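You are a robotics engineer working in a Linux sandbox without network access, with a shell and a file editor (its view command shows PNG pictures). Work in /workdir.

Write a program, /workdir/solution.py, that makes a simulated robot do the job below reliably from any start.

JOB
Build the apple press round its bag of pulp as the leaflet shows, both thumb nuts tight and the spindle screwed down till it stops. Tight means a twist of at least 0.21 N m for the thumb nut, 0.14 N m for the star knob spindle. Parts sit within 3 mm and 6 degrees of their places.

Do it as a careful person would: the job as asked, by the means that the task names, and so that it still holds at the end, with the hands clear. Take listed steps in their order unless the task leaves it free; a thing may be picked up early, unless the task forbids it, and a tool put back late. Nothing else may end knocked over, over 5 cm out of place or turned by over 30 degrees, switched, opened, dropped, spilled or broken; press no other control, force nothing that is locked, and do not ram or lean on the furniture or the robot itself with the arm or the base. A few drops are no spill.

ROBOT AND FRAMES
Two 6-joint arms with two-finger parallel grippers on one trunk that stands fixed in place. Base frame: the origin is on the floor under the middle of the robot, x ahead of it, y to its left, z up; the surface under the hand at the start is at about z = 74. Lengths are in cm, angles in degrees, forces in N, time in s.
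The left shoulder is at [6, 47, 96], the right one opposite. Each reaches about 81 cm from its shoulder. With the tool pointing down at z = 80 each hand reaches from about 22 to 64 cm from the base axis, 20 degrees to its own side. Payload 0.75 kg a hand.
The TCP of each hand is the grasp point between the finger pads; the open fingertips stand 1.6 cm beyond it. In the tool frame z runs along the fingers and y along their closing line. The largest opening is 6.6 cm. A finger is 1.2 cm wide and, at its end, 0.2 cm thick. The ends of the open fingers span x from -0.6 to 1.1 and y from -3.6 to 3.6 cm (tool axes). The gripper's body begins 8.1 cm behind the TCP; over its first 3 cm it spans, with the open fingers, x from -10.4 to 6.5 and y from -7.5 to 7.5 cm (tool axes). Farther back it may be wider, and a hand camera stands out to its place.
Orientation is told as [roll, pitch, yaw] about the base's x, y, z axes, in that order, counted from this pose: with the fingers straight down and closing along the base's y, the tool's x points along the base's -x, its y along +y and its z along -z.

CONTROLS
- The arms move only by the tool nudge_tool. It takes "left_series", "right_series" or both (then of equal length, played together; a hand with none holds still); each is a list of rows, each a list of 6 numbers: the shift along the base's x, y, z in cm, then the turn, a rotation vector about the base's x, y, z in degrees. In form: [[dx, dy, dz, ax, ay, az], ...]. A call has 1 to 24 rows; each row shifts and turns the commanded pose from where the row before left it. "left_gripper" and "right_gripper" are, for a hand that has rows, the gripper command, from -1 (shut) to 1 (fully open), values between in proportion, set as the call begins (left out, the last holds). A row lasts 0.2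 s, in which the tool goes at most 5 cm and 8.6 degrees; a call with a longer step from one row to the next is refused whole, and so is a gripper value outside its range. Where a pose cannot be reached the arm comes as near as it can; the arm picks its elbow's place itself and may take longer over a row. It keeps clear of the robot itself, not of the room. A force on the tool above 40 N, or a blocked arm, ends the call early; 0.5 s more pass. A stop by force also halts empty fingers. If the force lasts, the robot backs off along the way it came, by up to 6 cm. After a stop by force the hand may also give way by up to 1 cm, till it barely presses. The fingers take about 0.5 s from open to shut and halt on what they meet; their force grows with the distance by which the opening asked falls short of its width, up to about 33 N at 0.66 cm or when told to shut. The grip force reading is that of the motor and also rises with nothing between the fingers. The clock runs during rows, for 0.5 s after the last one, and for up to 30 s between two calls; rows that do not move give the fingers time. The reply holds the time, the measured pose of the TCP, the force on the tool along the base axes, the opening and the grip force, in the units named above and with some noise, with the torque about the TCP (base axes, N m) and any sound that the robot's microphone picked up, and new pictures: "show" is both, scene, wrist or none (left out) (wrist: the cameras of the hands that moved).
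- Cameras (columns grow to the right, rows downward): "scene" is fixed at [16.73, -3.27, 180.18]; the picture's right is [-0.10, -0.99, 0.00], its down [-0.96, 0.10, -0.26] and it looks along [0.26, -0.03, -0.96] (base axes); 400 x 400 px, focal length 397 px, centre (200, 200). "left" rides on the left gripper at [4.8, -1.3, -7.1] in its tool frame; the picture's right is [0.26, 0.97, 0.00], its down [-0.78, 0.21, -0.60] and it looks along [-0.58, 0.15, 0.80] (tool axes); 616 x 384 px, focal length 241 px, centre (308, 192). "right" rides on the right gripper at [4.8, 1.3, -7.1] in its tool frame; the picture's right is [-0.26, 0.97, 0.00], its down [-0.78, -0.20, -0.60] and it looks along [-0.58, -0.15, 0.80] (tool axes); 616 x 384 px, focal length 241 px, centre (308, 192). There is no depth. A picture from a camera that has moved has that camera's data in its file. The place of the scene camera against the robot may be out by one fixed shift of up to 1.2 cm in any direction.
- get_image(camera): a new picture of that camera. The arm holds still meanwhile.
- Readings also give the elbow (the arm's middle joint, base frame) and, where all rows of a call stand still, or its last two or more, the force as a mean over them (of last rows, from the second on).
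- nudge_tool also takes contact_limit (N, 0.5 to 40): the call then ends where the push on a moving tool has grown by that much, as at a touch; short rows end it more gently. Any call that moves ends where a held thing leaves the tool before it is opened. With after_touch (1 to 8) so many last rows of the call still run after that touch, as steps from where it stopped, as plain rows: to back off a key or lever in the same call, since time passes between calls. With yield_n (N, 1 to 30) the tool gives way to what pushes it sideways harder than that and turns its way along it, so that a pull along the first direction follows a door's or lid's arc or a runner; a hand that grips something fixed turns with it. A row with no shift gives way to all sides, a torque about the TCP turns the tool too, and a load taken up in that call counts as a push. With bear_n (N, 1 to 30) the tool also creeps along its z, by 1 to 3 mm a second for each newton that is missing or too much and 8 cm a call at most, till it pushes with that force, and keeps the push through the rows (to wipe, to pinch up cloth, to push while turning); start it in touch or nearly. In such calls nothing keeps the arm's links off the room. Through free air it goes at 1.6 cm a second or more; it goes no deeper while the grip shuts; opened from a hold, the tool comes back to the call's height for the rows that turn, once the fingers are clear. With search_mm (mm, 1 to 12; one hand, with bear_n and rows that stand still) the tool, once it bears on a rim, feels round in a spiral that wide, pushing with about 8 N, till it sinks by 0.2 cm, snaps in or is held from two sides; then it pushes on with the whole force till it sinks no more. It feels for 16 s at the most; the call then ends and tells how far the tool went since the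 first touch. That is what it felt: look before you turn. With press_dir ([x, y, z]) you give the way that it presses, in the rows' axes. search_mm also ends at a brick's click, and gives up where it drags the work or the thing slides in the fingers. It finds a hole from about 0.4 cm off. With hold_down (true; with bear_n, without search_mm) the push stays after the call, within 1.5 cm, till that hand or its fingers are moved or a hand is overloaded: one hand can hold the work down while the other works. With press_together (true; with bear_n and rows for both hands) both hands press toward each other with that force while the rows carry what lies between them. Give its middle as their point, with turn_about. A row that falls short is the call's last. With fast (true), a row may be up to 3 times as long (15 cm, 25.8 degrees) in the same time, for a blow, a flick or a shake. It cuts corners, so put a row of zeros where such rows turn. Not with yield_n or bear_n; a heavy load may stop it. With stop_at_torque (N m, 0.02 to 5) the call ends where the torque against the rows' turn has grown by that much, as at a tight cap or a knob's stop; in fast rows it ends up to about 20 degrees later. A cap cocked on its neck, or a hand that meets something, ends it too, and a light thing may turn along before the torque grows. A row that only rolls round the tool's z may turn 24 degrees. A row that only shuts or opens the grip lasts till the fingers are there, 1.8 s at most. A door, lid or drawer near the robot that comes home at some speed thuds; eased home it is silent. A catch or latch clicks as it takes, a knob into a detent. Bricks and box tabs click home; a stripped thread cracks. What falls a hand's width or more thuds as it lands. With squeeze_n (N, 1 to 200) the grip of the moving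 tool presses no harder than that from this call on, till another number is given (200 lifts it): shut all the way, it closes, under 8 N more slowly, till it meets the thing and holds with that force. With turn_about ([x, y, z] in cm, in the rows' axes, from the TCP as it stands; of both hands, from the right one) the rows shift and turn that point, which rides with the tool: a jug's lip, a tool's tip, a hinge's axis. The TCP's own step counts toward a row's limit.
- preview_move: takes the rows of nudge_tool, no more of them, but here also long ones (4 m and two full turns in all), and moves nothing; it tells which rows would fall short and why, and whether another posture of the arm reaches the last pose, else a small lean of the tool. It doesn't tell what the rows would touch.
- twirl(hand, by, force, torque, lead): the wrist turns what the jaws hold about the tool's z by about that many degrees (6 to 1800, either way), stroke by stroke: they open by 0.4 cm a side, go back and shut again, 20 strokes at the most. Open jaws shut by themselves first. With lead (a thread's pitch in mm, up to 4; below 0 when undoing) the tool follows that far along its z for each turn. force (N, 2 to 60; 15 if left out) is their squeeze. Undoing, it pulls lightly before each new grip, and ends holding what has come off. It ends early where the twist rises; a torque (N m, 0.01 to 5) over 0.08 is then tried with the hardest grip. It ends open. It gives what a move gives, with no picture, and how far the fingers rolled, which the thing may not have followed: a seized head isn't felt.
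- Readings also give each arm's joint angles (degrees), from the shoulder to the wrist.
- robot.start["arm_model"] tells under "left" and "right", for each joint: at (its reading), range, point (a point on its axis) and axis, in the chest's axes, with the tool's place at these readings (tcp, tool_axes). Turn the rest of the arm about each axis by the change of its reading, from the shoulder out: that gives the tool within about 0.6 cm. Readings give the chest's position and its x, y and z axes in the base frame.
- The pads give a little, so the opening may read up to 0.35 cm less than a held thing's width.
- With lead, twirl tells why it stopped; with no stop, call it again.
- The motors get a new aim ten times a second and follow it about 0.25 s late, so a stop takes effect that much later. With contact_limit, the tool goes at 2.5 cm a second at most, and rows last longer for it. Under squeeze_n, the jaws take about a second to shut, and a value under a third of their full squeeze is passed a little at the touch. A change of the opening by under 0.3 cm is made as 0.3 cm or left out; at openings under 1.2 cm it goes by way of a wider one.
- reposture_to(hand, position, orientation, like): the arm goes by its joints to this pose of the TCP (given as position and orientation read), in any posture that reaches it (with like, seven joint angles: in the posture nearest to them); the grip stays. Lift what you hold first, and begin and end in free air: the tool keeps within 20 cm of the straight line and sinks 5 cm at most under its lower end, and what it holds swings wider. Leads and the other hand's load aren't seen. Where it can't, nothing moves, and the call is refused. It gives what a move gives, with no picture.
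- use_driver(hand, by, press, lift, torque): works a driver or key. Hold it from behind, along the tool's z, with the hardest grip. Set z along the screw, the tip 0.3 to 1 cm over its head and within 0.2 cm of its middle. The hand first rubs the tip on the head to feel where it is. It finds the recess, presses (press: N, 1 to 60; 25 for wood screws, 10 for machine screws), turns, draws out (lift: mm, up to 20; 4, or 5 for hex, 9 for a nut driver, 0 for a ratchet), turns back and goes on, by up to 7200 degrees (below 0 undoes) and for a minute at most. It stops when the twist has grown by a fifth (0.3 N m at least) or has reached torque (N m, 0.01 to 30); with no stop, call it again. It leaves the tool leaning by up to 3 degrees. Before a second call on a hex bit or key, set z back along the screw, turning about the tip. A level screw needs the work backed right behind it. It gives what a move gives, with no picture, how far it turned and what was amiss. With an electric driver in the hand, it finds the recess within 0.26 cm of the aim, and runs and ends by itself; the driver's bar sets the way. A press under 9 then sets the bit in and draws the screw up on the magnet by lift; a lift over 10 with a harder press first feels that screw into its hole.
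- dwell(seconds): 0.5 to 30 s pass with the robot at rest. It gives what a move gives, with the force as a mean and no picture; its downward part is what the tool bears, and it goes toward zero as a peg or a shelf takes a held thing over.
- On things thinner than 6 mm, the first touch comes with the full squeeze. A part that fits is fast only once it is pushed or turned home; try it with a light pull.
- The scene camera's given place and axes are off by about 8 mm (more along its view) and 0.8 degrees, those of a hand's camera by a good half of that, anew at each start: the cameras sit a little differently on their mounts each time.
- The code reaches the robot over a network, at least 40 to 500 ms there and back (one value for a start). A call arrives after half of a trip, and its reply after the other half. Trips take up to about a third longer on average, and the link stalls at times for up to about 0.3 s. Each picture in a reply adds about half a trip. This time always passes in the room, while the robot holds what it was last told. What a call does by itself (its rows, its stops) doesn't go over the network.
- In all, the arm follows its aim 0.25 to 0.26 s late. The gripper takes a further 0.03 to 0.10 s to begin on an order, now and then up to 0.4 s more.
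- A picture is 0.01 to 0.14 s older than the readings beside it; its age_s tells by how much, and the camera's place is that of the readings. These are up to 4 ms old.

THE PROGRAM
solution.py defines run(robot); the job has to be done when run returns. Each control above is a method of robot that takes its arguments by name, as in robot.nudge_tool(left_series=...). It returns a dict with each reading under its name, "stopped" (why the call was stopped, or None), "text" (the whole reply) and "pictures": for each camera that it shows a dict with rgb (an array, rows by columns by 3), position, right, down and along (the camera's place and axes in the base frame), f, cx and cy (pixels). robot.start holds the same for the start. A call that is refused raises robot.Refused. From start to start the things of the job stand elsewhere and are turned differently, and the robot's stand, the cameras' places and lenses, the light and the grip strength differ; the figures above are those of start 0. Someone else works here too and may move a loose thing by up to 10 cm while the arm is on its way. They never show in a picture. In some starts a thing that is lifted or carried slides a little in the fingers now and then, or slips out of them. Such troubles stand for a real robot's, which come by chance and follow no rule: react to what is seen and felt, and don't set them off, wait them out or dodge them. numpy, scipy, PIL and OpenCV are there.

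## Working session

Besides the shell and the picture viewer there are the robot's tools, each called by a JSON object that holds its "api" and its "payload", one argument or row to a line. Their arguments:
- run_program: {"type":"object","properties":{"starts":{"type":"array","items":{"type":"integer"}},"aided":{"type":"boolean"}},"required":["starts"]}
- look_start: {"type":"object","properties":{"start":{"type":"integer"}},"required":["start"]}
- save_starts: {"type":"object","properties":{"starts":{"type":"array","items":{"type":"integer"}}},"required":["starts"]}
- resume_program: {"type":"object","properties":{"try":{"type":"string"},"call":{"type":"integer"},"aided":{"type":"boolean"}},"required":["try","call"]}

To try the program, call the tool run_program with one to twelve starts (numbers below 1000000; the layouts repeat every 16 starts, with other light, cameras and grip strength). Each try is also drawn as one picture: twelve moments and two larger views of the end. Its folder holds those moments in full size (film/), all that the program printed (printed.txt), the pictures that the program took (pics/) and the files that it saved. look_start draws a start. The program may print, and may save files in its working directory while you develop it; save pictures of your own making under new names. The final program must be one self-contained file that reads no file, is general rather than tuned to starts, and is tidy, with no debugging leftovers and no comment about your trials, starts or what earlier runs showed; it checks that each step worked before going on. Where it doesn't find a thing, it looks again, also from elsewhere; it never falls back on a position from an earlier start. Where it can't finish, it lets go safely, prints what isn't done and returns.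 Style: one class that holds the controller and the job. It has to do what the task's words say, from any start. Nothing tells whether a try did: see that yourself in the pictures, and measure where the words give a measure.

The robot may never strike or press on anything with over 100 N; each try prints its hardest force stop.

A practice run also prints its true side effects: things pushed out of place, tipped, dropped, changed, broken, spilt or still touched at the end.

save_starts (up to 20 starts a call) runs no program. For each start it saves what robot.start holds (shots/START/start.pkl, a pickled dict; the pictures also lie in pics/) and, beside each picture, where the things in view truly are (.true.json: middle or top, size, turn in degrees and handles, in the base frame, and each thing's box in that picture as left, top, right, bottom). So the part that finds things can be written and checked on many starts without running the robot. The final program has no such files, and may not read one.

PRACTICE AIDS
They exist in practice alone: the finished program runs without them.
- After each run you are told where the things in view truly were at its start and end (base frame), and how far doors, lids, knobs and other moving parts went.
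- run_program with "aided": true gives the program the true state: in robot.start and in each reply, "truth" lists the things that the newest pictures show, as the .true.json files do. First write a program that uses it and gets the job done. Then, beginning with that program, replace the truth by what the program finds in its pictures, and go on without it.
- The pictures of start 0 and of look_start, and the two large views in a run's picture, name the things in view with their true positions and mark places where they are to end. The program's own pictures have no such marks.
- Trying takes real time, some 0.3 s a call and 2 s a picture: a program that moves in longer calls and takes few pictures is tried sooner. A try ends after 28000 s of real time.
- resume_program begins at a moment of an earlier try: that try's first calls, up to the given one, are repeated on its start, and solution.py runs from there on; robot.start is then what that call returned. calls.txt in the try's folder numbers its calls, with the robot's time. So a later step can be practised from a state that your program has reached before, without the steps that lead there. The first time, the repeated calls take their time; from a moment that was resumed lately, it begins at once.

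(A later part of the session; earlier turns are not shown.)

```bash
cd /workdir; cat src/e_ctl.py
```

```text
# ---------------------------------------------------------------- controller and job

FINGER_SKIN = skin(FINGER[:1], 0.45), skin(FINGER[1:], 1.0)
HAND_CORNERS = np.vstack([solid.corners for solid in FINGER[:1] + PALM + camera_body("left")])
BACK_OFF, SPARE, WIDE_SPARE, LET_GO, HALT_PRICE = 3.5, 1.1, 1.4, 0.6, 2.0
ARM_GAP, CARRY_HEIGHT = 2.5, 25
LIGHT_SQUEEZE, FULL_SQUEEZE = 10, 200
DETOURS = (0, 4), (0, 8), (3, 7), (0, 13), (5, 12), (10, 4), (10, 16), (18, 12), (16, 24), (30, 0)
MISS_WEIGHTS = np.array([1, 1, 0.3, 0.07, 0.07, 0.07])
RELUCTANCE = np.array([0.08, 0.12, 0.09, 0.03, 0.03, 0.02])
SIGHT = unit(np.array([-0.27, 0.0, 1.0]))
CALIBRATION_DOUBT = np.array([1.5, 1.5, 1.5, 4, 4, 4] + [3] * 3 + [2] * 3 + [0.15] * 3 + [0.3] * 3)
WIDE_DOUBT = [1.5] * 3 + [3] * 3
SURVEY = [(0, -4, 0, 20), (0, 0, 45, 35), (-2, 0, -45, 5), (-12, 0, 10, -5), (6, 8, -10, 40),
          (-12, 18, 0, -10), (8, 20, -30, 10), (14, 30, 0, 25), (2, 32, 40, -10),
          (-14, 38, 0, -10), (4, 45, -20, 5), (0, 12, 70, 45)]
FIX_NOISE = np.diag(np.square([0.02] * 3 + [0.04] * 3))
CELL, CELL_GRID, PROBE = 0.4, (116, 290), 1.0
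CELLS = grid(-21.6 + CELL * np.arange(CELL_GRID[0]), -58 + CELL * np.arange(CELL_GRID[1]), [PROBE])
CELLS[:, Z] += BOARD_TOP * on_board(CELLS)


class PressBuilder:
    def __init__(self, robot):
        self.robot = robot
        self.base = EYE
        self.fixed = fixtures()
        self.parts = [new_part(STAVE, holder @ shift(z=BOARD_TOP)) for holder in HOLDERS]
        self.arms = {hand: Rec(
            aim=None, trim=np.zeros(6), calibration=np.zeros(18), fixes=[],
            mount=camera_mount(hand), held=None, grip=None, gauge=0.0,
            palm=skin(PALM + camera_body(hand), 1.1)) for hand in SIDE}
        self.note_reply(robot.start)
        for arm in self.arms.values():
            arm.aim = arm.joints + sag(arm.joints)

    # -- readings and the arms' model

    def note_reply(self, reply):
        for hand, arm in self.arms.items():
            pose = shift(*reply[f"{hand}_position"])
            turn = Rotation.from_euler("xyz", reply[f"{hand}_orientation"], degrees=True)
            pose[:3, :3] = turn.as_matrix()
            arm.joints = unchain(hand, inv(shoulder(hand)) @ pose @ spin(Y, 180))
            arm.width = reply[f"{hand}_grip_width"]
            arm.force = np.array(reply[f"{hand}_contact_force"])
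            arm.torque = np.array(reply[f"{hand}_ft_torque"])
        return reply

    def call(self, control, **arguments):
        return self.note_reply(getattr(self.robot, control)(**arguments))

    def ends(self, hand, calibration=None):
        """The calibrated shoulder pose, joint offsets and tool offset."""
        c = self.arms[hand].calibration if calibration is None else calibration
        return self.base @ shoulder(hand) @ motion(c[6:12]), c[:6], motion(c[12:])

    def tool(self, hand, joints=None, calibration=None):
        """Where the tool truly is at these joint readings (by default, the newest)."""
        root, offsets, flange = self.ends(hand, calibration)
        joints = self.arms[hand].joints if joints is None else joints
        return root @ chain(hand, joints + offsets)[1] @ flange

    def joints_for(self, hand, tool):
        root, offsets, flange = self.ends(hand)
        return unchain(hand, inv(root) @ tool @ inv(flange)) - offsets

    def spine(self, hand, joints):
        """The elbow, the wrist and the back of the gripper."""
        root, offsets, _ = self.ends(hand)
        elbow, tool = [root @ pose for pose in chain(hand, joints + offsets)]
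        return np.concatenate([elbow[..., None, :3, 3],
                               moved(tool, np.array([[0, 0, -20.0], [0, 0, -17.0]]))], -2)

    def body(self, hand, joints=None, width=None):
        """The arm and its gripper as a shape."""
        arm = self.arms[hand]
        joints = arm.joints if joints is None else joints
        elbow, wrist, back = self.spine(hand, joints)
        gripper = mirrored(FINGER, arm.width if width is None else width) + PALM + camera_body(hand)
        return placed(gripper, self.tool(hand, joints)) + link(elbow, wrist) + link(wrist, back)

    # -- what stands where

    def holder_of(self, part):
        return next((hand for hand, arm in self.arms.items() if arm.held is part), None)

    def pose_of(self, part):
        hand = self.holder_of(part)
        return self.tool(hand) @ self.arms[hand].grip if hand else part.pose

    def things(self, *leave_out):
        """The fixtures and every part whose place is known."""
        shape = list(self.fixed)
        for part in self.parts:
            if part.pose is not None and not any(part is other for other in leave_out):
                shape += placed(part.kind.shape, self.pose_of(part))
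        return shape

    def clearance(self, hand, joints, obstacles, width=None, load=None, cap=2.0):
        """The least gap from the arm, and the points `load` that it carries, to the obstacles."""
        arm, joints = self.arms[hand], np.reshape(joints, (-1, 6))
        sets = [(arm.palm, 0.6)] + ([] if load is None else [(load, 0.0)])
        for points, pad in zip(FINGER_SKIN, (0.0, 0.4)):
            one = points + (0, (arm.width if width is None else width) / 2, 0)
            sets.append((np.vstack([one, one * (1, -1, 1)]), pad))
        local = np.vstack([points for points, _ in sets])
        pads = np.concatenate([np.full(len(points), pad) for points, pad in sets])
        gaps = distance(obstacles, moved(self.tool(hand, joints), local).reshape(-1, 3), cap + 0.6)
        elbow, wrist, back = np.moveaxis(self.spine(hand, joints), 1, 0)
        axis = np.stack([back] + [wrist + (elbow - wrist) * k / 12 for k in range(13)], 1)
        links = distance(obstacles, axis.reshape(-1, 3), cap + LINK_RADIUS) - LINK_RADIUS
        return np.minimum((gaps.reshape(len(joints), -1) - pads).min(1),
                          links.reshape(len(joints), -1).min(1))

    def load_of(self, hand):
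        arm = self.arms[hand]
        return None if arm.held is None else moved(arm.grip, arm.held.kind.skin)

    # -- moving

    def send(self, hand, aims, **options):
        """Runs the arm through these joint commands."""
        arm = self.arms[hand]
        poses = chain(hand, np.vstack([arm.aim, aims]))[1]
        rows = []
        before = arm.joints  #dbg
        for row in step_between(poses[:-1], poses[1:]):
            count = int(max(norm(row[:3]) / 4.5, norm(row[3:]) / 8)) + 1
            rows += [(row / count).tolist()] * count
        for first in range(0, len(rows), 24):
            reply = self.call("nudge_tool", **{f"{hand}_series": rows[first:first + 24]}, **options)
            if reply["stopped"] or any("out of reach" in key for key in reply):
                arm.aim = arm.joints + sag(arm.joints) + arm.trim
                if options and any(cause in str(reply["stopped"]) for cause in ("torque", "left the tool")):
                    return "torque" in reply["stopped"]
                raise RuntimeError(f"the {hand} arm stopped short: {reply['stopped']}")
        rec("send", hand, arm.aim, np.array(aims), before, arm.joints, arm.trim, reply["clock"], arm.held is not None, arm.force)  #dbg
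        arm.aim = np.array(aims[-1])

    def command_for(self, hand, joints):
        """The joint command at which the arm, with what it holds, comes to these readings."""
        held = self.arms[hand].held
        heights = chain(hand, joints[..., None, :] + np.eye(7, 6, -1))[1][..., Z, 3]
        levers = heights[..., 1:] - heights[..., :1]
        return joints + sag(joints) + (0 if held is None else held.kind.weight) * GIVE * levers

    def follow(self, hand, path, **options):
        """Runs the arm on from path[0] through these readings, making up for sag and friction."""
        arm, way = self.arms[hand], np.diff(path, axis=0)
        if slack(path[-1]) < -6 or np.isnan(path).any():
            raise RuntimeError(f"the {hand} arm doesn't reach")
        idle = abs(way).max(0) < 0.12 * abs(way).max()
        push = np.clip(np.where(idle, (path[-1] - arm.joints) / 0.1, way / 0.02), -1, 1)
        return self.send(hand, self.command_for(hand, path[1:]) + arm.trim + FRICTION * push, **options)

    def sync(self, hand):
        """Sets the commanded pose to a known one. The hand has to be in free air."""
        arm = self.arms[hand]
        aim = self.command_for(hand, np.clip(arm.joints, JOINT_LOW, JOINT_HIGH))
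        pose = shoulder(hand) @ chain(hand, aim)[1] @ spin(Y, 180)
        angles = Rotation.from_matrix(pose[:3, :3]).as_euler("xyz", degrees=True)
        try:
            self.call("reposture_to", hand=hand, position=pose[:3, 3].tolist(),
                      orientation=angles.tolist(), like=np.insert(aim, 2, 0).tolist())
        except self.robot.Refused:
            return
        arm.aim, arm.trim = aim, np.zeros(6)

    def route(self, hand, goal, margin=1.2):
        """Way points to these joint readings that keep clear of everything, or None."""
        arm = self.arms[hand]
        things, other, load = self.things(arm.held), self.body(OTHER[hand]), self.load_of(hand)

        def gaps(joints):
            return np.array([self.clearance(hand, joints, things, load=load, cap=margin),
                             self.clearance(hand, joints, other, load=load, cap=margin + ARM_GAP) - ARM_GAP])

        ends = np.array([arm.joints, goal])
        tools, at_ends = self.tool(hand, ends), gaps(ends).clip(None, margin) - 0.15

        def clear(start, end):
            path = sweep(start, end, 1.5)
            away = cdist(self.tool(hand, path)[:, :3, 3], tools[:, :3, 3])
            need = np.minimum((at_ends[:, None] + 0.15 * away).min(2), margin - 0.1)
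            return all((gaps(path[k::3]) >= need[:, k::3]).all() for k in range(min(3, len(path))))

        if at_ends[1, 1] < 0:
            return None
        way = list(ends) if clear(*ends) else self.detour(hand, ends, clear)
        return way and (way if arm.held is None else self.lowered(hand, way, clear))[1:]

    def lowered(self, hand, way, clear):
        """The way with its high points drawn in, so that a part is carried low over the table."""
        for part in 0.5, 0.5, 0.25, 0.25:
            for k in range(1, len(way) - 1):
                for toward in (way[k - 1] + way[k + 1]) / 2, way[k - 1], way[k + 1]:
                    trial = way[k] + part * (toward - way[k])
                    was, now = self.tool(hand, np.array([way[k], trial]))[:, Z, 3]
                    if was > max(now, CARRY_HEIGHT) and clear(way[k - 1], trial) and clear(trial, way[k + 1]):
                        way[k] = trial
        return way

    def detour(self, hand, ends, clear):
        """A free way between two postures, or None. It grows from both ends, upward and back."""
        ways, chance = [[[end]] for end in ends], np.random.default_rng(0)
        for turn in range(2 * len(DETOURS) + 200):
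            own, far = ways[turn % 2], ways[1 - turn % 2]
            usual = turn < 2 * len(DETOURS)
            way = own[0 if usual else chance.integers(len(own))]
            tool = self.tool(hand, way[-1])
            back = unit((self.ends(hand)[0] - tool)[:3, 3] * (1, 1, 0))
            draw, rise = DETOURS[turn // 2] if usual else chance.uniform(0, 2.5 * len(way), 2)
            step = back * draw + (0, 0, rise) + (not usual) * chance.normal(0, (4, 4, 0))
            joints = self.joints_for(hand, shift(*step) @ tool) if draw < 30 else REST
            if slack(joints) > -3 and clear(way[-1], joints):
                own.append(way + [joints])
                for end in far if usual else far[-3:]:
                    if clear(joints, end[-1]):
                        return (own[-1] + end[::-1])[::-1 if turn % 2 else 1]
        return None

    def make_way(self, hand, goal, margins=(1.8, 1.2, 0.6, 0.25)):
        """Way points to these joint readings, or None. The other arm gives way if it has to."""
        other = OTHER[hand]
        for margin in margins:
            stops = self.route(hand, goal, margin)
            if stops is None and norm(self.arms[other].joints - REST) > 5:
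                self.run_through(other, self.route(other, REST, margin) or [])
                stops = self.route(hand, goal, margin)
            if stops is not None:
                log("margin", margin) if margin < 1 else None  #dbg
                return stops
        return None

    def travel(self, hand, goal):
        """Takes the arm through free air to these joint readings."""
        stops = self.make_way(hand, goal) if slack(goal) > -6 else None
        if stops is None:
            raise RuntimeError(f"there is no free way for the {hand} arm")
        self.run_through(hand, stops)
        self.sync(hand)

    def run_through(self, hand, stops):
        arm = self.arms[hand]
        for stop in stops:
            count = len(sweep(arm.joints, stop, 4.0 if arm.held is None else 2.5)) + 2
            eased = (1 - np.cos(np.linspace(0, np.pi, count + 1)))[:, None] / 2
            self.follow(hand, arm.joints + (stop - arm.joints) * eased)

    def set_opening(self, hand, width, **options):
        command = np.interp(width, (0, 1.01, 2.11, 3.31, 4.99, OPEN), (-1, -0.7, -0.35, 0, 0.5, 1))
        self.call("nudge_tool", **{f"{hand}_series": [[0.0] * 6], f"{hand}_gripper": float(command)},
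                  **options)

    # -- looking

    def picture(self, camera):
        return view_of(self.robot.get_image(camera=camera)["pictures"][camera])

    def snap(self, hand):
        """A picture from a hand's camera, posed by the arm's readings."""
        view = self.picture(hand)
        view.hand, view.width = hand, self.arms[hand].width
        view.joints = unchain(hand, inv(shoulder(hand)) @ view.pose @ inv(camera_mount(hand)))
        self.arms[hand].joints = view.joints
        view.other = self.arms[OTHER[hand]].joints, self.arms[OTHER[hand]].width
        return self.posed(view)

    def posed(self, view, change=EYE):
        tool = inv(change) @ self.tool(view.hand, view.joints)
        view.pose = tool @ self.arms[view.hand].mount
        view.robot = placed(mirrored(FINGER, view.width), tool) + self.body(
            OTHER[view.hand], *view.other)
        return view

    def fix(self, view, doubt, start=EYE, reaches=(2, 1.5, 1, 1)):
        """Places a camera by the edges of the fixtures."""
        others = placed(self.things()[len(self.fixed):], start)
        fit = align(placed(self.fixed, start), view.pose, [view], others, doubt, reaches)
        fit.change = fit.change @ start
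        return fit

    def learn(self, view, fit, doubt):
        """Adds a camera fix to the arm's calibration."""
        firm = fit.firmness + 1e-3 * np.eye(6)
        rest = np.linalg.solve(firm, fit.six / np.square(doubt)).clip(-0.5, 0.5)
        tool = inv(fit.change) @ view.pose @ inv(motion(rest))
        weight = np.linalg.cholesky(inv(inv(firm) + FIX_NOISE)).T
        self.arms[view.hand].fixes.append((view.joints, tool, weight))

    def calibrate(self, hand, rounds):
        """Fits joint offsets and the poses of shoulder and tool to the camera fixes."""
        arm = self.arms[hand]
        joints, cameras, weights = [np.array(column) for column in zip(*arm.fixes)]

        def misses(calibration):
            six = six_of(inv(cameras) @ self.tool(hand, joints, calibration) @ arm.mount)
            return (weights @ six[..., None])[..., 0]

        for _ in range(rounds):
            miss = misses(arm.calibration)
            trust = 1 / np.sqrt(1 + (miss ** 2).mean(1, keepdims=True) / 4)
            rates = np.array([((misses(arm.calibration + 0.01 * way) - miss) * trust).ravel() / 0.01
                              for way in np.eye(18)])
            prior = 1 / CALIBRATION_DOUBT ** 2
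            arm.calibration = arm.calibration - np.linalg.solve(
                rates @ rates.T + np.diag(prior),
                rates @ (miss * trust).ravel() + prior * arm.calibration)

    def settle(self, views, learning=False):
        """Places the views' cameras as exactly as the fixtures in them allow."""
        doubt = [0.08] * 3 + [0.12] * 3
        for view in views:
            fit = self.fix(view, doubt)
            if learning: log("  fix", view.hand, round(fit.share, 2), fit.count, fit.six)  #dbg
            if fit.share > 0.4 and fit.count > 60:
                if learning:
                    self.learn(view, fit, doubt)
                self.posed(view, fit.change)
                if learning:
                    self.calibrate(view.hand, 1)
        return views

    def look(self, *hands):
        return self.settle([self.snap(hand) for hand in hands], learning=True)

    def sight_poses(self, hand, target, headings, tilts, ranges):
        """Tool poses from which the camera has the target in the free part of its picture."""
        heading, tilt, away = grid(headings, tilts, ranges).T
        to_target = np.asarray(target) - self.ends(hand)[0][:3, 3]
        poses = pointing(heading + np.degrees(np.arctan2(to_target[1], to_target[0])), tilt)
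        reach = self.arms[hand].mount[:3, 3] + away[:, None] * SIGHT
        poses[:, :3, 3] = target - (poses[:, :3, :3] @ reach[..., None])[..., 0]
        return poses, np.c_[heading, tilt, away]

    def find_press(self):
        """Sets the press frame roughly, from the scene camera."""
        marks = self.fixed
        for _ in range(3):
            view = self.picture("scene")
            view.robot = self.body("left") + self.body("right")
            poses = search(marks, [shift(48, 0, TABLE_HEIGHT) @ spin(Z, a) for a in span(20, 2)],
                           grid(span(16, 0.4), span(24, 0.4), [0]), [view], [], 2, 4, 300)
            fits = [align(placed(marks, pose), pose, [view], [], [2] * 6) for pose in poses]
            fit, pose = max(zip(fits, poses), key=lambda pair: pair[0].share)
            if fit.share > 0.55:
                x, y, _, _, _, yaw = six_of(fit.change @ pose)
                self.base = inv(shift(x, y, TABLE_HEIGHT) @ spin(Z, yaw))
                self.fixed += placed(TRUNK, self.base)
                return
        raise RuntimeError("the press is not to be seen")

    def fit_mount(self, hand, views):
        """Finds how the camera sits on the gripper, from the fingers in its pictures."""
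        mount = camera_mount(hand)
        own = [Rec(**{**vars(view), "pose": mount, "robot": [], "maps": {}}) for view in views]
        edges = finger_edges(views[0].width)
        starts = search(edges, [EYE], grid(*[span(1.3, 0.1)] * 3), own[:4], [], 2, 2, 60)
        fits = [align(placed(edges, start), mount, own, [], [0.5] * 3 + [0.1] * 3, (5, 4, 3, 2, 1, 1))
                for start in starts]
        fit, start = max(zip(fits, starts), key=lambda pair: pair[0].share)
        self.arms[hand].mount = inv(fit.change @ start) @ mount

    def wide_fix(self, view):
        """Places a camera whose pose is only roughly known."""
        fit = self.fix(view, WIDE_DOUBT, reaches=(4, 3, 2, 1.5, 1, 1))
        if fit.share < 0.7:
            frame = view.pose
            starts = search(self.fixed, frame @ spin(Z, span(10, 2)) @ inv(frame),
                            grid(span(6, 0.2), span(6, 0.2), span(1.5, 1.5)) @ frame[:3, :3].T,
                            [view], [], 2, 4)
            fits = [self.fix(view, WIDE_DOUBT, start, (6, 4, 3, 2, 1.5, 1, 1)) for start in starts]
            fit = max(fits + [fit], key=lambda one: one.share)
        return fit

    def survey_views(self, hand, spots):
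        """Pictures of these spots, each given with a heading and a tilt for the hand."""
        views = []
        for x, y, heading, tilt in spots:
            poses, how = self.sight_poses(hand, (x, y, 0), heading + span(30, 15), tilt + span(30, 5),
                                          (26, 30, 34))
            joints = self.joints_for(hand, poses)
            front = moved(poses, PALM[1].corners)[..., X].max(1)
            good = (slack(joints) > 5) & (poses[:, Z, 3] > 22) & (front < 15)
            cost = norm((how - (heading, tilt, 26)) * (0.4, 1, 2), axis=1) + 1e3 * ~good
            for k in np.argsort(cost)[:8]:
                if good[k] and self.route(hand, joints[k], 2.0):
                    self.travel(hand, joints[k])
                    views.append(self.snap(hand))
                    break
        self.travel(hand, REST)
        return views

    def first_calibration(self, hand, views):
        """Calibrates an arm from scratch, trusting the best fixes first. Tells whether that worked."""
        arm = self.arms[hand]
        arm.calibration = np.zeros(18)
        self.fit_mount(hand, views)
        for spread in 0.03, 0.1, 0.3:
            fits = [self.wide_fix(self.posed(view)) for view in views]
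            shares = np.array([fit.share * (fit.count > 150) for fit in fits])
            arm.fixes = []
            for k in np.flatnonzero(shares >= max(shares.max() - spread, min(0.55, shares.max()))):
                self.learn(views[k], fits[k], WIDE_DOUBT)
            self.calibrate(hand, 4)
            log("calibration", hand, shares, len(arm.fixes))  #dbg
        return (shares > 0.58).sum() >= 6

    def survey(self):
        """Calibrates both arms on the fixtures. Returns the pictures, which cover the table."""
        views = []
        for hand, side in SIDE.items():
            for turn in 0, 12, -12:
                own = self.survey_views(hand, [(x, -side * y, side * heading + turn, tilt)
                                               for x, y, heading, tilt in SURVEY])
                if self.first_calibration(hand, own):
                    break
                self.arms[hand].calibration = np.zeros(18)
            else:
                raise LookupError(f"the {hand} camera doesn't make out the press")
            views += own
        return [self.posed(view) for view in views]

    def wake(self):
        """Opens the hands and draws them up and back to their resting places."""
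        for hand, arm in self.arms.items():
            self.set_opening(hand, OPEN)
            high = shift(z=8) @ self.tool(hand)
            if self.tool(hand)[Z, 3] < TABLE_HEIGHT + 30 and slack(self.joints_for(hand, high)) > 0:
                self.run_through(hand, [self.joints_for(hand, high)])
            self.run_through(hand, [REST])
            self.sync(hand)
```

```bash
cd /workdir; cat src/f_find.py src/g_fine.py
```

```text
    # -- finding the parts

    def lay_out(self, view, things):
        """Adds to a view the colours just over the table, of the ground there and of the light."""
        eye = view.pose[:3, 3]
        hits = CELLS + (CELLS - eye) * (PROBE / (eye[Z] - CELLS[:, Z:]))
        view.seen = (norm(CELLS - eye, axis=1) < 48) & (hits[:, X] > TABLE[0])
        view.seen[view.seen] = in_sight(view, hits[view.seen], things)
        view.colour = tint_at(view, CELLS.reshape(*CELL_GRID, 3)).reshape(-1, 3)
        view.ground = WOOD * ~on_board(hits)[:, None]
        light = view.colour - view.ground
        usual = np.median(light[view.seen], 0) if view.seen.any() else 0
        levels = ((light - usual) * 100 * view.seen[:, None] + 128).clip(0, 255).astype(np.uint8)
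        view.light = usual - 1.28 + cv2.medianBlur(levels.reshape(*CELL_GRID, 3), 45).reshape(-1, 3) / 100

    def seeds(self, kind, views, others):
        """The free places on the table whose colour is most like that of this sort of part."""
        votes = sum(view.seen * likeness(kind, view.colour - view.light, view.ground) for view in views)
        looks = sum(view.seen for view in views)
        radius = norm(grid(span(12, CELL), span(12, CELL)), axis=1).reshape(61, 61)
        patch = ((radius >= kind.radii[0]) & (radius <= kind.radii[1])).astype(float)
        score, weight = [cv2.filter2D((one / (looks + 0.3)).reshape(CELL_GRID), -1, patch / patch.sum(),
                                      borderType=cv2.BORDER_CONSTANT).ravel() for one in (votes, looks)]
        score *= (distance(others, CELLS, 1) > 0.7) / (0.3 + 0.7 * weight)
        least = max(0.4 * score.max(), 0.1 * min(1, 3 / kind.radii[1]))
        while score.max() > least:
            best = score.argmax()
            score[norm(CELLS - CELLS[best], axis=1) < 2.4] = 0
            yield CELLS[best] - (0, 0, PROBE)

    def guesses(self, part, views, others):
        """Sets of poses and shifts to try: askew where the part was, and at rest on likely spots."""
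        kind = part.kind
        reach = 1.2 + 0.2 * kind.radii[1]
        spots = list(islice(self.seeds(kind, views, others[2:]), 20 if kind.radii[1] < 3 else 8))
        if part.pose is not None:
            core = shift(*(part.pose @ kind.core)[:3, 3])
            tilts = grid(span(24, 6), span(24, 6))
            yield (core @ spin(X, tilts[:, 0]) @ spin(Y, tilts[:, 1]) @ inv(core) @ part.pose,
                   grid(span(1.2, 0.2), span(1.2, 0.2), np.arange(-0.4, 2, 0.2)))
            spots.insert(0, core[:3, 3])
        for spot in spots:
            levels = np.unique(on_board(spot + grid(*[(-2, 0, 2)] * 2, [0])) * BOARD_TOP)
            yield shift(*spot[:2]) @ kind.rests, grid(*[span(reach, reach / 9)] * 2, levels)

    def best_fit(self, kind, poses, shifts, views, others):
        """The best fit of a sort of part that starts from any of these poses and shifts."""
        core = (poses @ kind.core)[:, :3, 3].mean(0) * (1, 1, 0)
        core[Z] = moved(poses[len(poses) // 2], kind.skin)[:, Z].min() + shifts[:, Z].mean() + PROBE
        points = core + grid(*[(-1, 1)] * 2, (0, 1, 2))
        worth = [in_sight(view, points, others).mean() / norm(view.pose[:3, 3] - core) for view in views]
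        views = [views[k] for k in np.argsort(worth)[:-6:-1] if worth[k] > 0]
        fits, cell = [], norm(CELLS - core, axis=1).argmin()
        for start in search(kind.shape, poses, shifts, views, others, 1, 3 + len(poses) // 12, 60):
            fit = align(placed(kind.shape, start), start @ kind.core, views, others, [0.3] * 3 + [6] * 3,
                        (3, 2, 1.5, 1, 1))
            fit.pose, fit.views = fit.change @ start, views
            body = moved(fit.pose, kind.body)
            tints = np.vstack([np.zeros((1, 3))] + [
                tint_at(view, body[None])[0, in_sight(view, body, others)] - view.light[cell] for view in views])
            fit.colour = likeness(kind, tints, WOOD * ~on_board(core)).mean()
            gap = distance(others, moved(fit.pose, kind.skin), 1.5).min()
            fit.worth = 0.79 * fit.share / kind.usual + 0.3 * (fit.colour - max(gap - 0.3, -gap - 0.8, 0))
            fits.append(fit)
        return max(fits, key=lambda fit: fit.worth)

    def identify(self, part, views):
        """Seeks a part in these views, and notes its pose and whether that is beyond doubt."""
        kind, others, best = part.kind, self.things(part), None
        for view in views:
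            self.lay_out(view, others[2:])
        for poses, shifts in self.guesses(part, views, others):
            fit = self.best_fit(kind, poses, shifts, views, others)
            if fit.count > 35 and (best is None or fit.worth > best.worth):
                best = fit
            if best is not None and best.worth > 0.92 and best.count > 80:
                break
        found = best is not None and best.worth > 0.78
        part.pose = best.pose if found else part.pose
        part.sure = found and best.worth > 0.92 - 0.015 * part.looks and len(best.views) > 1 and best.count > 80
        if best: log("identify", kind.name, found, part.sure, "w %.2f s %.2f c %.2f" % (best.worth, best.share, best.colour), best.count, len(best.views), (best.pose @ kind.middle)[:3, 3], best.pose[:3, 2])  #dbg
        if best: show(self, best.views[:2], part, best.pose)  #dbg

    def next_view(self, part, spots, need, earlier):
        """A picture from a new place, which shows as many as may be of the spots that need it."""
        things, chance, offers = self.things(part), np.random.default_rng(len(earlier)), []
        eyes = np.array([view.pose[:3, 3] for view in earlier] + [(0, 0, 1e3)])

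        def gain(eye, seen):
            return seen * np.minimum(1, (20 / norm(spots - eye, axis=1)) ** 2) * (
                1 - np.exp(-(norm(eyes - eye, axis=1).min() / 13) ** 2))

        for hand, arm in self.arms.items():
            for target in spots[chance.choice(len(spots), 4, p=need ** 2 / (need ** 2).sum())]:
                tools = self.sight_poses(hand, target, span(80, 20), np.arange(-30, 60, 12), (19, 27))[0]
                for tool, joints in zip(tools, self.joints_for(hand, tools)):
                    if arm.held is None and slack(joints) > 4 and tool[Z, 3] > 11:
                        eye = (tool @ arm.mount)[:3, 3]
                        seen = angle_between(spots - eye, tool[:3, :3] @ SIGHT) < 32
                        offers.append(Rec(hand=hand, joints=joints, eye=eye, seen=seen,
                                          gain=gain(eye, seen) @ need))
        obstacles = self.things()
        offers = list(islice((offer for offer in sorted(offers, key=lambda offer: -offer.gain) if self.clearance(
            offer.hand, offer.joints, obstacles, cap=3.5)[0] > 3), 50))
        for offer in offers:
            offer.seen[offer.seen] = ~hidden(things, offer.eye, spots[offer.seen])
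            offer.gain = gain(offer.eye, offer.seen) @ need
        for offer in sorted(offers, key=lambda offer: -offer.gain):
            if self.make_way(offer.hand, offer.joints):
                self.travel(offer.hand, offer.joints)
                view = self.look(offer.hand)[0]
                need *= 1 - 0.7 * gain(offer.eye, in_sight(view, spots, things))
                return view
        raise RuntimeError("there is no place left to look from")

    def seek(self, part):
        """Looks for a part from new places: round where it was last seen, then all over the table."""
        spots, views = CELLS.reshape(*CELL_GRID, 3)[::4, ::4].reshape(-1, 3), []
        need, known = np.full(len(spots), 0.004), None
        for part.looks in range(1, 9):
            if part.pose is not known:
                known = part.pose
                away = norm(spots[:, :2] - (known @ part.kind.middle)[:2, 3], axis=1)
                need += np.exp(-(away / 3) ** 2) + 0.15 * np.exp(-(away / 11) ** 2)
            for _ in range(2):
                views.append(self.next_view(part, spots, need, views))
            self.identify(part, views)
            if part.sure:
                return
        raise LookupError(f"the {part.kind.name} is nowhere to be seen")

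    def take_stock(self, views):
        """Finds the leaflet and the parts in the pictures of the whole table."""
        views = self.settle(views)
        self.find_leaflet(views)
        for stave in self.parts:
            near = sorted(views, key=lambda view: norm((view.pose - stave.pose)[:3, 3]))[:8]
            fit = self.match(stave, near, stave.pose, [0.1, 0.1, 0.02, 1, 1, 1], [EYE], np.zeros((1, 3)))
            stave.sure = fit.share > 0.7 * STAVE.usual
            log("stave", round(fit.share, 2), fit.count)  #dbg
        for kind in BEAM, PLATE, BAG, HOOP, SPINDLE, SLEEVE, SLEEVE, NUT, NUT:
            self.parts.append(new_part(kind))
            self.identify(self.parts[-1], views)

    def find_leaflet(self, views):
        """Adds the leaflet's easel to the things to keep clear of; if unsure, with ample room."""
        edges, others = [wires(zip(LEAFLET, LEAFLET[1:] + LEAFLET[:1]), 1.0)], self.things()
        points = grid([20, 33], [-18, 18], [3, 22])
        views = sorted(views, key=lambda view: -in_sight(view, points, others).sum())[:8]
        starts = search(edges, shift(21) @ spin(Z, span(30, 1.5)), grid(span(6, 0.3), span(18, 0.4), [0]),
                        views, others, 2, 3, 60)
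        fits = [align(placed(edges, start), start, views, others, [1, 1, 0.1, 0.3, 0.3, 2],
                      (5, 4, 3, 2, 1, 1)) for start in starts]
        fit, start = max(zip(fits, starts), key=lambda pair: pair[0].share)
        log("leaflet", six_of(fit.change @ start), round(fit.share, 2))  #dbg
        pose, half = (fit.change @ start, 21.3) if fit.share > 0.5 else (shift(15.5), 36)
        self.fixed += placed([slab(0, (-0.5, 19, -half, half), 27, (14, 16, -half, half), step=0)], pose)

    # -- fine moves

    def correction(self, hand, tool, point):
        """The miss at a point of the tool, and a small change of the joints that takes it away."""
        now = self.arms[hand].joints
        joints = now + np.vstack([np.zeros(6), np.eye(6)])
        misses = step_between(self.tool(hand, joints) @ shift(*point), tool @ shift(*point))
        rates = (misses[0] - misses[1:]) * MISS_WEIGHTS
        home = np.nan_to_num(self.joints_for(hand, tool) - now) * RELUCTANCE ** 2 / 3
        change = np.linalg.solve(rates @ rates.T + np.diag(RELUCTANCE ** 2),
                                 rates @ (misses[0] * MISS_WEIGHTS) + home)
        return misses[0], change, norm(rates, axis=1) * abs(change)

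    def steer(self, hand, tool, point=TIP, within=0.08, tries=4):
        """Brings a point of the tool to where this pose puts it. Returns the remaining miss."""
        arm = self.arms[hand]
        miss, change, effect = self.correction(hand, tool, point)
        for _ in range(tries):
            if norm(miss * MISS_WEIGHTS) < within:
                break
            goal, active = arm.joints + change, effect >= min(0.3 * within, effect.max())
            self.send(hand, [self.command_for(hand, goal) + arm.trim + active * FRICTION * np.sign(change)])
            miss, change, effect = self.correction(hand, tool, point)
            arm.trim = arm.trim + 0.4 * active * (goal - arm.joints).clip(-0.5, 0.5)
            rec("steer", hand, _, miss)  #dbg
        return miss[:3]

    def line(self, hand, start, end, step=0.7):
        """Joint readings along the straight way between two tool poses."""
        way = step_between(start, end)
        count = int(max(norm(way[:3]) / step, norm(way[3:]) / (6 * step))) + 1
        return self.joints_for(hand, stepped(start, way * np.linspace(0, 1, count + 1)[:, None]))

    def glide(self, hand, end, step=0.7, start=None, point=TIP):
        """Moves the tool straight to a pose. Returns by how much a point of it falls short."""
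        self.follow(hand, self.line(hand, self.tool(hand) if start is None else start, end, step))
        return ((end - self.tool(hand)) @ shift(*point))[:3, 3]

    # -- choosing a hold

    def reach_cost(self, hand, tools, rises):
        """How awkward these tool poses are, also when drawn back and when lifted."""
        joints = self.joints_for(hand, np.array(
            [tools, tools @ shift(z=-BACK_OFF), shift(z=rises) @ tools]))
        room = slack(joints).min(0)
        low = moved(tools, HAND_CORNERS)[..., Z].min(-1)
        roll = abs(joints[0][..., [3, 5]]).sum(-1)
        stretch = (60 - joints[[0, 2]][..., 2].min(0)).clip(0, None)
        cost = 8 / (2 + room.clip(0, None)) + np.nan_to_num((roll / 200) ** 2 + stretch ** 2 / 200)
        return np.where((room > 1) & (low > 0.1), cost, np.inf)

    def room_cost(self, hand, tool, width, rise, obstacles, least):
        """How close the hand comes to other things at this pose, on the way there and above it."""
        poses = [tool @ shift(z=-back) for back in (0, BACK_OFF / 3, BACK_OFF)]
        poses += [shift(z=up) @ tool for up in np.arange(rise, 0, -1.5)]
        gap = self.clearance(hand, self.joints_for(hand, np.array(poses)), obstacles,
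                             min(width, OPEN), cap=0.8).min()
        return np.inf if gap < least else 4 * max(0.8 - gap, 0) ** 2 + 15 * max(0.1 - gap, 0)

    def plan(self, part, source, target, cramped=False):
        """The best way for one hand to take a part from one place to another, or None.

        Without a source, the part is in a hand already and keeps its hold. In a `cramped` place
        the fingers open less and may brush what stands beside the part.
        """
        kind, obstacles, best, ends = part.kind, self.things(part), None, []
        hands = list(SIDE) if source else [self.holder_of(part)]
        ways = kind.holds if source else [
            Rec(pose=inv(self.arms[hands[0]].grip), width=self.arms[hands[0]].gauge + 0.1, price=0)]
        grips = np.array([hold.pose for hold in ways])[:, None]
        prices = np.array([hold.price for hold in ways])
        taking = (source, LET_GO, -0.2) if cramped else (source, SPARE, 0.1)
        for one, spare, least in (taking, (target, LET_GO, -0.15))[source is None:]:
            drops = np.repeat(one.drops if one is target else [0], len(kind.turns))
            poses = one.pose @ np.resize(kind.turns, (len(drops), 4, 4))
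            ends.append(Rec(poses=poses, drops=drops, rises=one.rise - drops, spare=spare, least=least,
                            tools=shift(z=drops) @ poses @ grips))
        for hand in hands:
            for end in ends:
                end.costs = self.reach_cost(hand, end.tools, end.rises) + end.drops
                end.checked = np.zeros(end.costs.shape, bool)
            for impatience in np.arange(0, 3, 0.003):
                costs = [end.costs + impatience * ~end.checked for end in ends]
                totals = prices + sum(cost.min(1) for cost in costs)
                k = totals.argmin()
                if totals[k] >= (np.inf if best is None else best.cost):
                    break
                choice = [cost[k].argmin() for cost in costs]
                fresh = [(end, j) for end, j in zip(ends, choice) if not end.checked[k, j]]
                if not fresh:
                    best = Rec(hand=hand, hold=ways[k], cost=totals[k], target=target, spare=taking[1],
                               start=ends[0].poses[choice[0]], goal=ends[-1].poses[choice[-1]],
                               drop=ends[-1].drops[choice[-1]])
                for end, j in fresh[-1:]:
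                    end.checked[k, j] = True
                    end.costs[k, j] += self.room_cost(
                        hand, end.tools[k, j], ways[k].width + end.spare, end.rises[j], obstacles, end.least)
        return best

    def source_of(self, part):
        """The place where a part is, with the lift that gets it clear; None if it is in a hand."""
        if self.holder_of(part):
            return None
        others, points = self.things(part), moved(part.pose, part.kind.skin)
        for entry in np.arange(0, 9.5, 0.3):
            if distance(others, points + (0, 0, entry + 0.5), 1).min() > 0.35:
                break
        return place(part.pose, entry)

    def halts(self, part):
        """Free places where a part can be set down, standing or lying, to be taken anew."""
        kind, things = part.kind, self.things(part)
        clearings = [shift(x, y, BOARD_TOP) for x, y in CLEARINGS]
        standing = [place(pose) for pose in clearings]
        lying = [place(pose @ side) for pose in clearings for side in kind.sides]
        if kind is SPINDLE:
            standing = [place(CUP @ shift(z=BOARD_TOP), 2.95)]
        if kind is STAVE:
            standing = [socket_place(k) for k in SOCKET_ORDER[:-5:-1]] + [
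                place(holder @ shift(z=BOARD_TOP), HOLDER_RIM - BOARD_TOP) for holder in HOLDERS[::-1]]

        def free(one):
            others, room = (things[len(self.fixed):], 0.3) if one.entry else (things[2:], 1.5)
            return distance(others, moved(one.pose, kind.skin), 2).min() > room and (
                self.holder_of(part) or not sits(part, one))

        return list(islice(filter(free, standing), 5)) + list(islice(filter(free, lying), 16))

    def first_leg(self, part, target, cramped=False):
        """The plan to start with: straight to the target, or to a halt for a new hold."""
        source, halts, ends = self.source_of(part), self.halts(part), []
        best = self.plan(part, source, target, cramped)
        for count, halt in enumerate(halts):
            if best is not None and (best.cost < 2 * HALT_PRICE or count > 4):
                break
            last = self.plan(part, halt, target)
            first = last and self.plan(part, source, halt, cramped)
            ends += [halt] if last else []
            if first and (best is None or first.cost + last.cost + HALT_PRICE < best.cost):
                first.cost += last.cost + HALT_PRICE
                best = first
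        if best is not None:
            return best
        firsts = sorted(filter(None, (self.plan(part, source, halt, cramped) for halt in halts)),
                        key=lambda plan: plan.cost)
        for first in firsts:
            if any(self.plan(part, first.target, end) for end in ends[:4]):
                return first
        if not firsts and not cramped:
            return self.first_leg(part, target, True)
        if not firsts:
            raise RuntimeError(f"neither hand can take the {part.kind.name} to its place")
        return firsts[0]
```

```bash
cd /workdir; cat src/h_hand.py src/i_screw.py
```

```text
    # -- watching the work

    def watch(self, hand, part, anew=False):
        """Puts the other hand's camera where it sees the held part across this hand's view."""
        other = OTHER[hand]
        arm, pose = self.arms[other], self.pose_of(part)
        points = moved(pose, part.kind.skin[::len(part.kind.skin) // 60 + 1])
        target = (points.mean(0) + pose[:3, 3]) / 2
        first = target - (self.tool(hand) @ self.arms[hand].mount)[:3, 3]
        obstacles = self.things() + self.body(hand)
        screens = self.things(part) + self.body(hand)
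        tools = self.sight_poses(other, target, span(75, 15), np.arange(-10, 80, 10), (21, 25, 30, 36, 44))[0]
        tools = np.concatenate([self.tool(other)[None], tools])
        joints, rays = self.joints_for(other, tools), target - (tools @ arm.mount)[:, :3, 3]
        costs = (norm(rays, axis=1) / 10 + 4 * abs(unit(rays) @ unit(first)) ** 2
                 + 6 * (unit(rays)[:, Z] + 0.5) ** 2 + 1e3 * (slack(joints) < 4))
        costs[0] += 1e3 * (angle_between(rays[0], tools[0, :3, :3] @ SIGHT) > 18) - 0.5
        costs += 3 * anew * (angle_between(rays, rays[0]) < 25)
        offers = []
        for k in np.argsort(costs)[:120]:
            if costs[k] > 100 or len(offers) > 3 and costs[k] > min(offers)[0]:
                break
            if self.clearance(other, joints[k], obstacles, cap=4.5)[0] > 4:
                offers.append((costs[k] + 4 * hidden(screens, target - rays[k], points).mean(), k))
        for _, k in sorted(offers)[:4]:
            log("watch", _, k, rays[k], unit(rays[k]) @ unit(first))  #dbg
            if k == 0 or self.route(other, joints[k]):
                return self.travel(other, joints[k]) if k else None

    def match(self, part, views, frame, doubt, turns, shifts):
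        """Fits a part to the views, from its supposed pose and the best of these changes to it."""
        pose, others, shape = self.pose_of(part), self.things(part), part.kind.shape
        starts = search(shape, frame @ turns @ inv(frame) @ pose, shifts @ frame[:3, :3].T, views, others,
                        1, 4)
        fits = []
        for start in [pose] + starts:
            fit = align(placed(shape, start), start @ inv(pose) @ frame, views, others, doubt,
                        (2, 1.5, 1, 1, 1))
            fit.pose = fit.change @ start
            fits.append(fit)
        return max(fits, key=lambda fit: fit.share + 0.02 * (fit is fits[0]))

    def measure_grip(self, hand, reaches=(1, 2.5)):
        """Finds how the held part sits in the fingers. Tells whether the cameras made it out."""
        arm = self.arms[hand]
        views = self.look(OTHER[hand], hand)
        if arm.width < arm.gauge - 0.3 - 0.12 * arm.gauge:
            raise RuntimeError(f"the {arm.held.kind.name} has slipped")
        frame = self.tool(hand) @ shift(*TIP) @ shift(z=-0.6)
        for reach in reaches:
            fit = self.match(arm.held, views, frame, [0.2, 0.15, 0.2, 3, 4, 3], spin(Y, span(12 * reach, 2)),
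                             grid(span(0.8 * reach, 0.1), span(0.2, 0.1), span(0.8 * reach, 0.1)))
            log("grip", six_of(inv(frame) @ fit.pose @ inv(self.pose_of(arm.held)) @ frame), round(fit.share, 2), fit.count)  #dbg
            if fit.share > 0.8 * arm.held.kind.usual:
                break
        arm.grip = inv(self.tool(hand)) @ fit.pose
        show(self, views, arm.held)  #dbg
        return fit.share > 0.72 * arm.held.kind.usual

    def check_part(self, part, hands, doubt, reach=(1, 1, 0)):
        """Measures a part that stands free, and notes whether it is there at all."""
        views = self.look(*hands)
        fit = self.match(part, views, shift(*part.pose[:3, 3]), doubt, [EYE],
                         grid(*[span(half, 0.1) for half in reach]))
        log("part", step_between(part.pose, fit.pose), round(fit.share, 2), fit.count)  #dbg
        show(self, views, part, fit.pose)  #dbg
        part.sure = fit.share > 0.72 * part.kind.usual
        if part.sure:
            part.pose = fit.pose

    # -- taking and placing

    def fetch(self, part, plan):
        """Takes hold of a part and lifts it."""
        hand, arm, hold = plan.hand, self.arms[plan.hand], plan.hold
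        part.pose, rise = plan.start, self.source_of(part).rise
        self.set_opening(hand, min(hold.width + plan.spare, OPEN))
        self.travel(hand, self.joints_for(hand, part.pose @ hold.pose @ shift(z=-BACK_OFF)))
        self.check_part(part, [hand], (0.15, 0.15, 0.03, 1, 1, 1))
        if not part.sure or norm((part.pose - plan.start)[:3, 3]) > 0.6:
            raise RuntimeError(f"the {part.kind.name} isn't where it was")
        tool, part.sure = part.pose @ hold.pose, False
        self.steer(hand, tool @ shift(z=-2.5), within=0.1)
        short = self.glide(hand, tool)
        if norm(short) > 0.9:
            raise RuntimeError(f"the fingers don't get round the {part.kind.name}")
        miss = self.steer(hand, tool, within=0.1, tries=3)
        self.set_opening(hand, 0)
        log("at", short, miss, "shut", arm.width, hold.width, (self.tool(hand) - tool)[:3, 3])  #dbg
        if abs(arm.width + 0.1 - hold.width) > 0.25 + 0.12 * hold.width:
            self.set_opening(hand, min(hold.width + plan.spare, OPEN))
            raise RuntimeError(f"the fingers have missed the {part.kind.name}")
        arm.held, arm.grip, arm.gauge = part, inv(self.tool(hand)) @ part.pose, arm.width
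        short = self.glide(hand, shift(z=rise) @ tool, 0.5)
        log("lift", short, arm.width, arm.force)  #dbg

    def carrying(self, plan, height):
        """The tool pose that has the held part this high over its goal."""
        return shift(z=height) @ plan.goal @ inv(self.arms[plan.hand].grip)

    def peck(self, plan, spread):
        """Lowers the held part into its seat, aiming anew and round about where it lands on the rim."""
        hand, entry, foot = plan.hand, plan.target.entry, self.arms[plan.hand].grip[:3, 3]
        above, inside = [self.carrying(plan, h) for h in (entry + 0.5, max(entry - 0.7, plan.drop))]
        lead = np.zeros(3)
        self.steer(hand, above, foot)
        for k in range(5 if spread else 3):
            aside = (spin(Z, 90 * k + 170 * spread) @ shift(spread * (k > 0)))[:3, 3]
            aim = shift(*lead + aside)
            if k:
                self.glide(hand, aim @ above)
            short = self.glide(hand, aim @ inside, 0.3, aim @ above, foot)
            log("enter", lead, aside, short - lead, self.arms[hand].force)  #dbg
            if short[Z] < -0.3:
                more = max(short[Z], -0.45)
                short = self.glide(hand, shift(z=more) @ aim @ inside, 0.3, aim @ inside, foot) - (0, 0, more)
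                log("  push", short - lead, self.arms[hand].force)  #dbg
            if short[Z] > -0.3:
                return True
            lead += 0.6 * (short - lead) * (1, 1, 0)
        return False

    def lower(self, plan, height, lead=(0, 0, 0)):
        """Lowers the held part to this height over its goal. Returns its miss, or None if unseen."""
        hand, arm = plan.hand, self.arms[plan.hand]
        now = (self.pose_of(arm.held) - plan.goal)[Z, 3]
        if now > max(height, plan.drop) + 0.1:
            start, end = [shift(*lead) @ self.carrying(plan, one) for one in (now, height)]
            self.glide(hand, end, 0.5, start)
        seen = self.measure_grip(hand)
        log("seat", (self.pose_of(arm.held) - plan.goal)[:3, 3], lead, arm.force)  #dbg
        return (self.pose_of(arm.held) - plan.goal)[:3, 3] if seen else None

    def seat(self, plan):
        """Takes a part that has entered its seat all the way down. Tells whether it is there."""
        hand, foot, lead = plan.hand, self.arms[plan.hand].grip[:3, 3], np.zeros(3)
        if plan.target.loose and self.lower(plan, 0.45) is not None:
            for _ in range(3):
                self.steer(hand, self.carrying(plan, 0.4), foot, 0.05)
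                miss = self.lower(plan, -0.05, lead)
                if miss is None or norm(miss[:2]) < 0.13:
                    break
                lead -= 0.7 * miss.clip(-0.3, 0.3) * (1, 1, 0)
        else:
            miss = self.lower(plan, plan.drop - 0.05)
        if miss is None or miss[Z] > plan.drop + 0.22:
            miss = self.lower(plan, plan.drop - 0.25, lead)
        return miss is not None and miss[Z] < plan.drop + 0.22 and norm(miss[:2]) < max(plan.target.within, 0.4)

    def deliver(self, plan):
        """Brings the held part into its place."""
        hand, arm, entry = plan.hand, self.arms[plan.hand], plan.target.entry
        self.travel(hand, self.joints_for(hand, self.carrying(plan, plan.target.rise)))
        self.watch(hand, arm.held)
        for spread in 0, 0.16, 0.27:
            self.steer(hand, self.carrying(plan, entry + 0.8), arm.grip[:3, 3], 0.2)
            before = arm.grip
            self.measure_grip(hand, [2.5])
            slid = step_between(inv(before), inv(arm.grip))
            if norm(slid * (1, 1, 1, 0.1, 0.1, 0.1)) > 1:
                raise RuntimeError(f"the {arm.held.kind.name} has slid in the fingers")
            if self.peck(plan, spread) and self.seat(plan):
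                return
            self.glide(hand, self.carrying(plan, plan.target.rise), 0.5)
            self.sync(hand)
            self.watch(hand, arm.held, anew=True)
        raise RuntimeError(f"the {arm.held.kind.name} doesn't go in")

    def release(self, plan):
        """Lets go of the part, draws back and looks at it."""
        hand, arm = plan.hand, self.arms[plan.hand]
        part, tool = arm.held, self.tool(hand)
        part.pose, arm.held = plan.goal, None
        self.set_opening(hand, min(plan.hold.width + LET_GO, OPEN))
        self.glide(hand, tool @ shift(z=-BACK_OFF))
        self.check_part(part, [OTHER[hand], hand], (0.15, 0.15, 0.15, 2, 2, 2))

    def recover(self, trouble):
        """Gets the hands clear after a step has gone wrong, and notes what they have lost."""
        print(f"Trouble: {trouble}.")
        log("TROUBLE", trouble)  #dbg
        self.call("dwell", seconds=0.5)
        for hand, arm in self.arms.items():
            if arm.held is not None and arm.width < 0.5 * arm.gauge:
                pose = self.pose_of(arm.held)
                fall = moved(pose, arm.held.kind.skin)[:, Z].min() - BOARD_TOP
                arm.held.pose, arm.held.sure, arm.held = shift(z=-fall) @ pose, False, None
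            tool, others = self.tool(hand), self.things(arm.held)
            if self.clearance(hand, arm.joints, others, load=self.load_of(hand))[0] < 1:
                away = tool @ shift(z=-BACK_OFF) if arm.held is None else shift(z=1) @ tool
                try:
                    self.glide(hand, away)
                except RuntimeError as more:
                    print(f"Trouble: {more}.")
                self.sync(hand)

    def install(self, part, target):
        """Gets a part into its place, whatever happens to it on the way."""
        for _ in range(12):
            try:
                loose = not self.holder_of(part)
                if loose and not part.sure:
                    self.seek(part)
                if loose and sits(part, target):
                    return self.screw(part, target) if target.thread else None
                plan = self.first_leg(part, target)
                log("MOVE", part.kind.name, ps(plan))  #dbg
                if loose:
                    self.fetch(part, plan)
                self.deliver(plan)
                self.release(plan)
            except (RuntimeError, self.robot.Refused) as trouble:
                self.recover(trouble)
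        raise LookupError(f"the {part.kind.name} won't go into its place")

    # -- screwing

    def arc(self, part, target):
        """The hand, hold and tool turns that give the longest clockwise stroke."""
        turns, things, best = spin(Z, np.arange(270, -270, -6.0)), self.things(part), None
        ends = shift(*target.pose[:2, 3], np.array([[part.pose[Z, 3]], [target.thread.seat]]))
        for hand in SIDE:
            for hold in part.kind.holds:
                if hold.width < 2 or not 15 < np.degrees(np.arcsin(hold.pose[X, Z])) < 62:
                    continue
                joints = self.joints_for(hand, ends @ turns @ hold.pose)
                backed = self.joints_for(hand, ends @ turns @ hold.pose @ shift(z=-BACK_OFF))
                good = ((slack(joints) > 3) & (joints[..., 2] > 42)).all(0)
                if good.any():
                    good[good] = self.clearance(hand, joints[1, good], things, min(hold.width + WIDE_SPARE, OPEN),
                                                cap=0.5) > 0.15
                good[1:] &= abs(np.diff(joints[0], axis=0)).max(1) < 25
                doors, first = (slack(backed) > 0).all(0), 0
                for last in range(len(turns)):
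                    first = max(first, last - 21) if good[last] else last + 1
                    worth = 6 * (last - first) - 20 * hold.price
                    if doors[first:last + 1].any() and (best is None or worth > best.worth):
                        inner = first + np.flatnonzero(doors[first:last + 1])
                        best = Rec(hand=hand, width=hold.width, first=turns[first] @ hold.pose, worth=worth,
                                   length=6 * (last - first), door=6 * (inner[len(inner) // 2] - first))
        if best is None or best.length < 30:
            raise RuntimeError(f"neither hand can turn the {part.kind.name}")
        return best

    def on_arc(self, arc, part, angles):
        """Tool poses at these angles along the arc, at the part's present height."""
        return shift(*arc.axis, part.pose[Z, 3]) @ spin(Z, -np.asarray(angles)) @ arc.first

    def swing(self, arc, part, start, end, step=6.0, **options):
        """Turns the tool along the arc, from one angle to another."""
        angles = np.linspace(start, end, int(abs(end - start) / step + 0.99) + 2 * (start == end) + 1)
        return self.follow(arc.hand, self.joints_for(arc.hand, self.on_arc(arc, part, angles)), **options)

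    def stroke(self, arc, part, thread, start, squeeze, gentle):
        """Grips a part and turns it on. Returns the angle reached and whether the twist ended that."""
        hand, arm, stiff = arc.hand, self.arms[arc.hand], False
        end, step, twist = (start + 36, 1.5, thread.twist) if gentle else (arc.length, 6.0, 0.15)
        self.sync(hand)
        miss = self.steer(hand, self.on_arc(arc, part, start), within=0.12)
        self.set_opening(hand, 0, squeeze_n=squeeze)
        gripped = arm.width > 0.75 * arc.width
        w0 = arm.width  #dbg
        if gripped:
            stiff = self.swing(arc, part, start, min(end, arc.length), step, stop_at_torque=twist)
        turned = -six_of(self.tool(hand) @ inv(self.on_arc(arc, part, start)))[5]
        log("stroke", "%.0f+%.0f" % (start, turned), "w %.2f %.2f" % (w0, arm.width), (self.tool(hand) - self.on_arc(arc, part, start + turned))[:3, 3], gentle, stiff)  #dbg
        self.set_opening(hand, min(arc.width + WIDE_SPARE, OPEN), squeeze_n=FULL_SQUEEZE)
        if not gripped:
            raise RuntimeError(f"the fingers have missed the {part.kind.name}")
        sunk = min(thread.pitch * turned / 360, max(part.pose[Z, 3] - thread.seat, 0))
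        part.pose = shift(z=-sunk) @ part.pose
        return start + turned, stiff

    def screw(self, part, target):
        """Screws a part down that stands on its thread, stroke by stroke, till it is tight.

        While it runs free, a light grip keeps the press from being shaken. Once it gets stiff, the
        strokes are slow and begin on its flats, so that the grip itself adds no twist. It is tight
        when two of those in a row end at the full twist.
        """
        thread, arc, stops, seated = target.thread, self.arc(part, target), 0, 0
        hand, angle, arc.axis = arc.hand, arc.door, target.pose[:2, 3]
        log("ARC", hand, arc.length, arc.door, angle_between(arc.first[:3, 2], -EYE[2, :3]))  #dbg
        self.travel(OTHER[hand], REST)
        self.set_opening(hand, min(arc.width + WIDE_SPARE, OPEN))
        door = self.on_arc(arc, part, arc.door)
        self.travel(hand, self.joints_for(hand, door @ shift(z=-BACK_OFF)))
        self.steer(hand, door @ shift(z=-2.5), within=0.12)
        self.glide(hand, door)
        for count in range(120):
            if count % 3 == 0:
                self.check_part(part, [hand], (0.03, 0.03, 0.2, 0.5, 0.5, 0.1), (0, 0, 0.6))
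                log("Z", count, part.pose[:3, 3], part.sure)  #dbg
                if not sits(part, target):
                    raise RuntimeError(f"the {part.kind.name} isn't on its thread")
            start = (angle - 3) % thread.flats if stops else 0
            start *= start < arc.length - 15
            self.swing(arc, part, angle, start)
            seated += part.pose[Z, 3] < thread.seat + 0.05
            squeeze = thread.squeeze if stops or seated > 4 else LIGHT_SQUEEZE
            angle, stiff = self.stroke(arc, part, thread, start, squeeze, stops > 0)
            stops = stops + 1 if stiff else 0
            if stops > 2:
                break
        self.sync(hand)
        self.swing(arc, part, angle, arc.door)
        self.glide(hand, self.on_arc(arc, part, arc.door) @ shift(z=-BACK_OFF))
        if stops <= 2:
            raise LookupError(f"the {part.kind.name} doesn't get tight")
        self.watch(hand, part)
        self.check_part(part, [OTHER[hand], hand], (0.1, 0.1, 0.2, 0.5, 0.5, 0.1), (0, 0, 1.5))
        log("TIGHT", part.pose[:3, 3], part.sure)  #dbg
        truth(self, OTHER[hand], part)  #dbg
        if not part.sure or part.pose[Z, 3] > thread.seat + 0.4:
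            raise RuntimeError(f"the {part.kind.name} isn't seen to be down")
```

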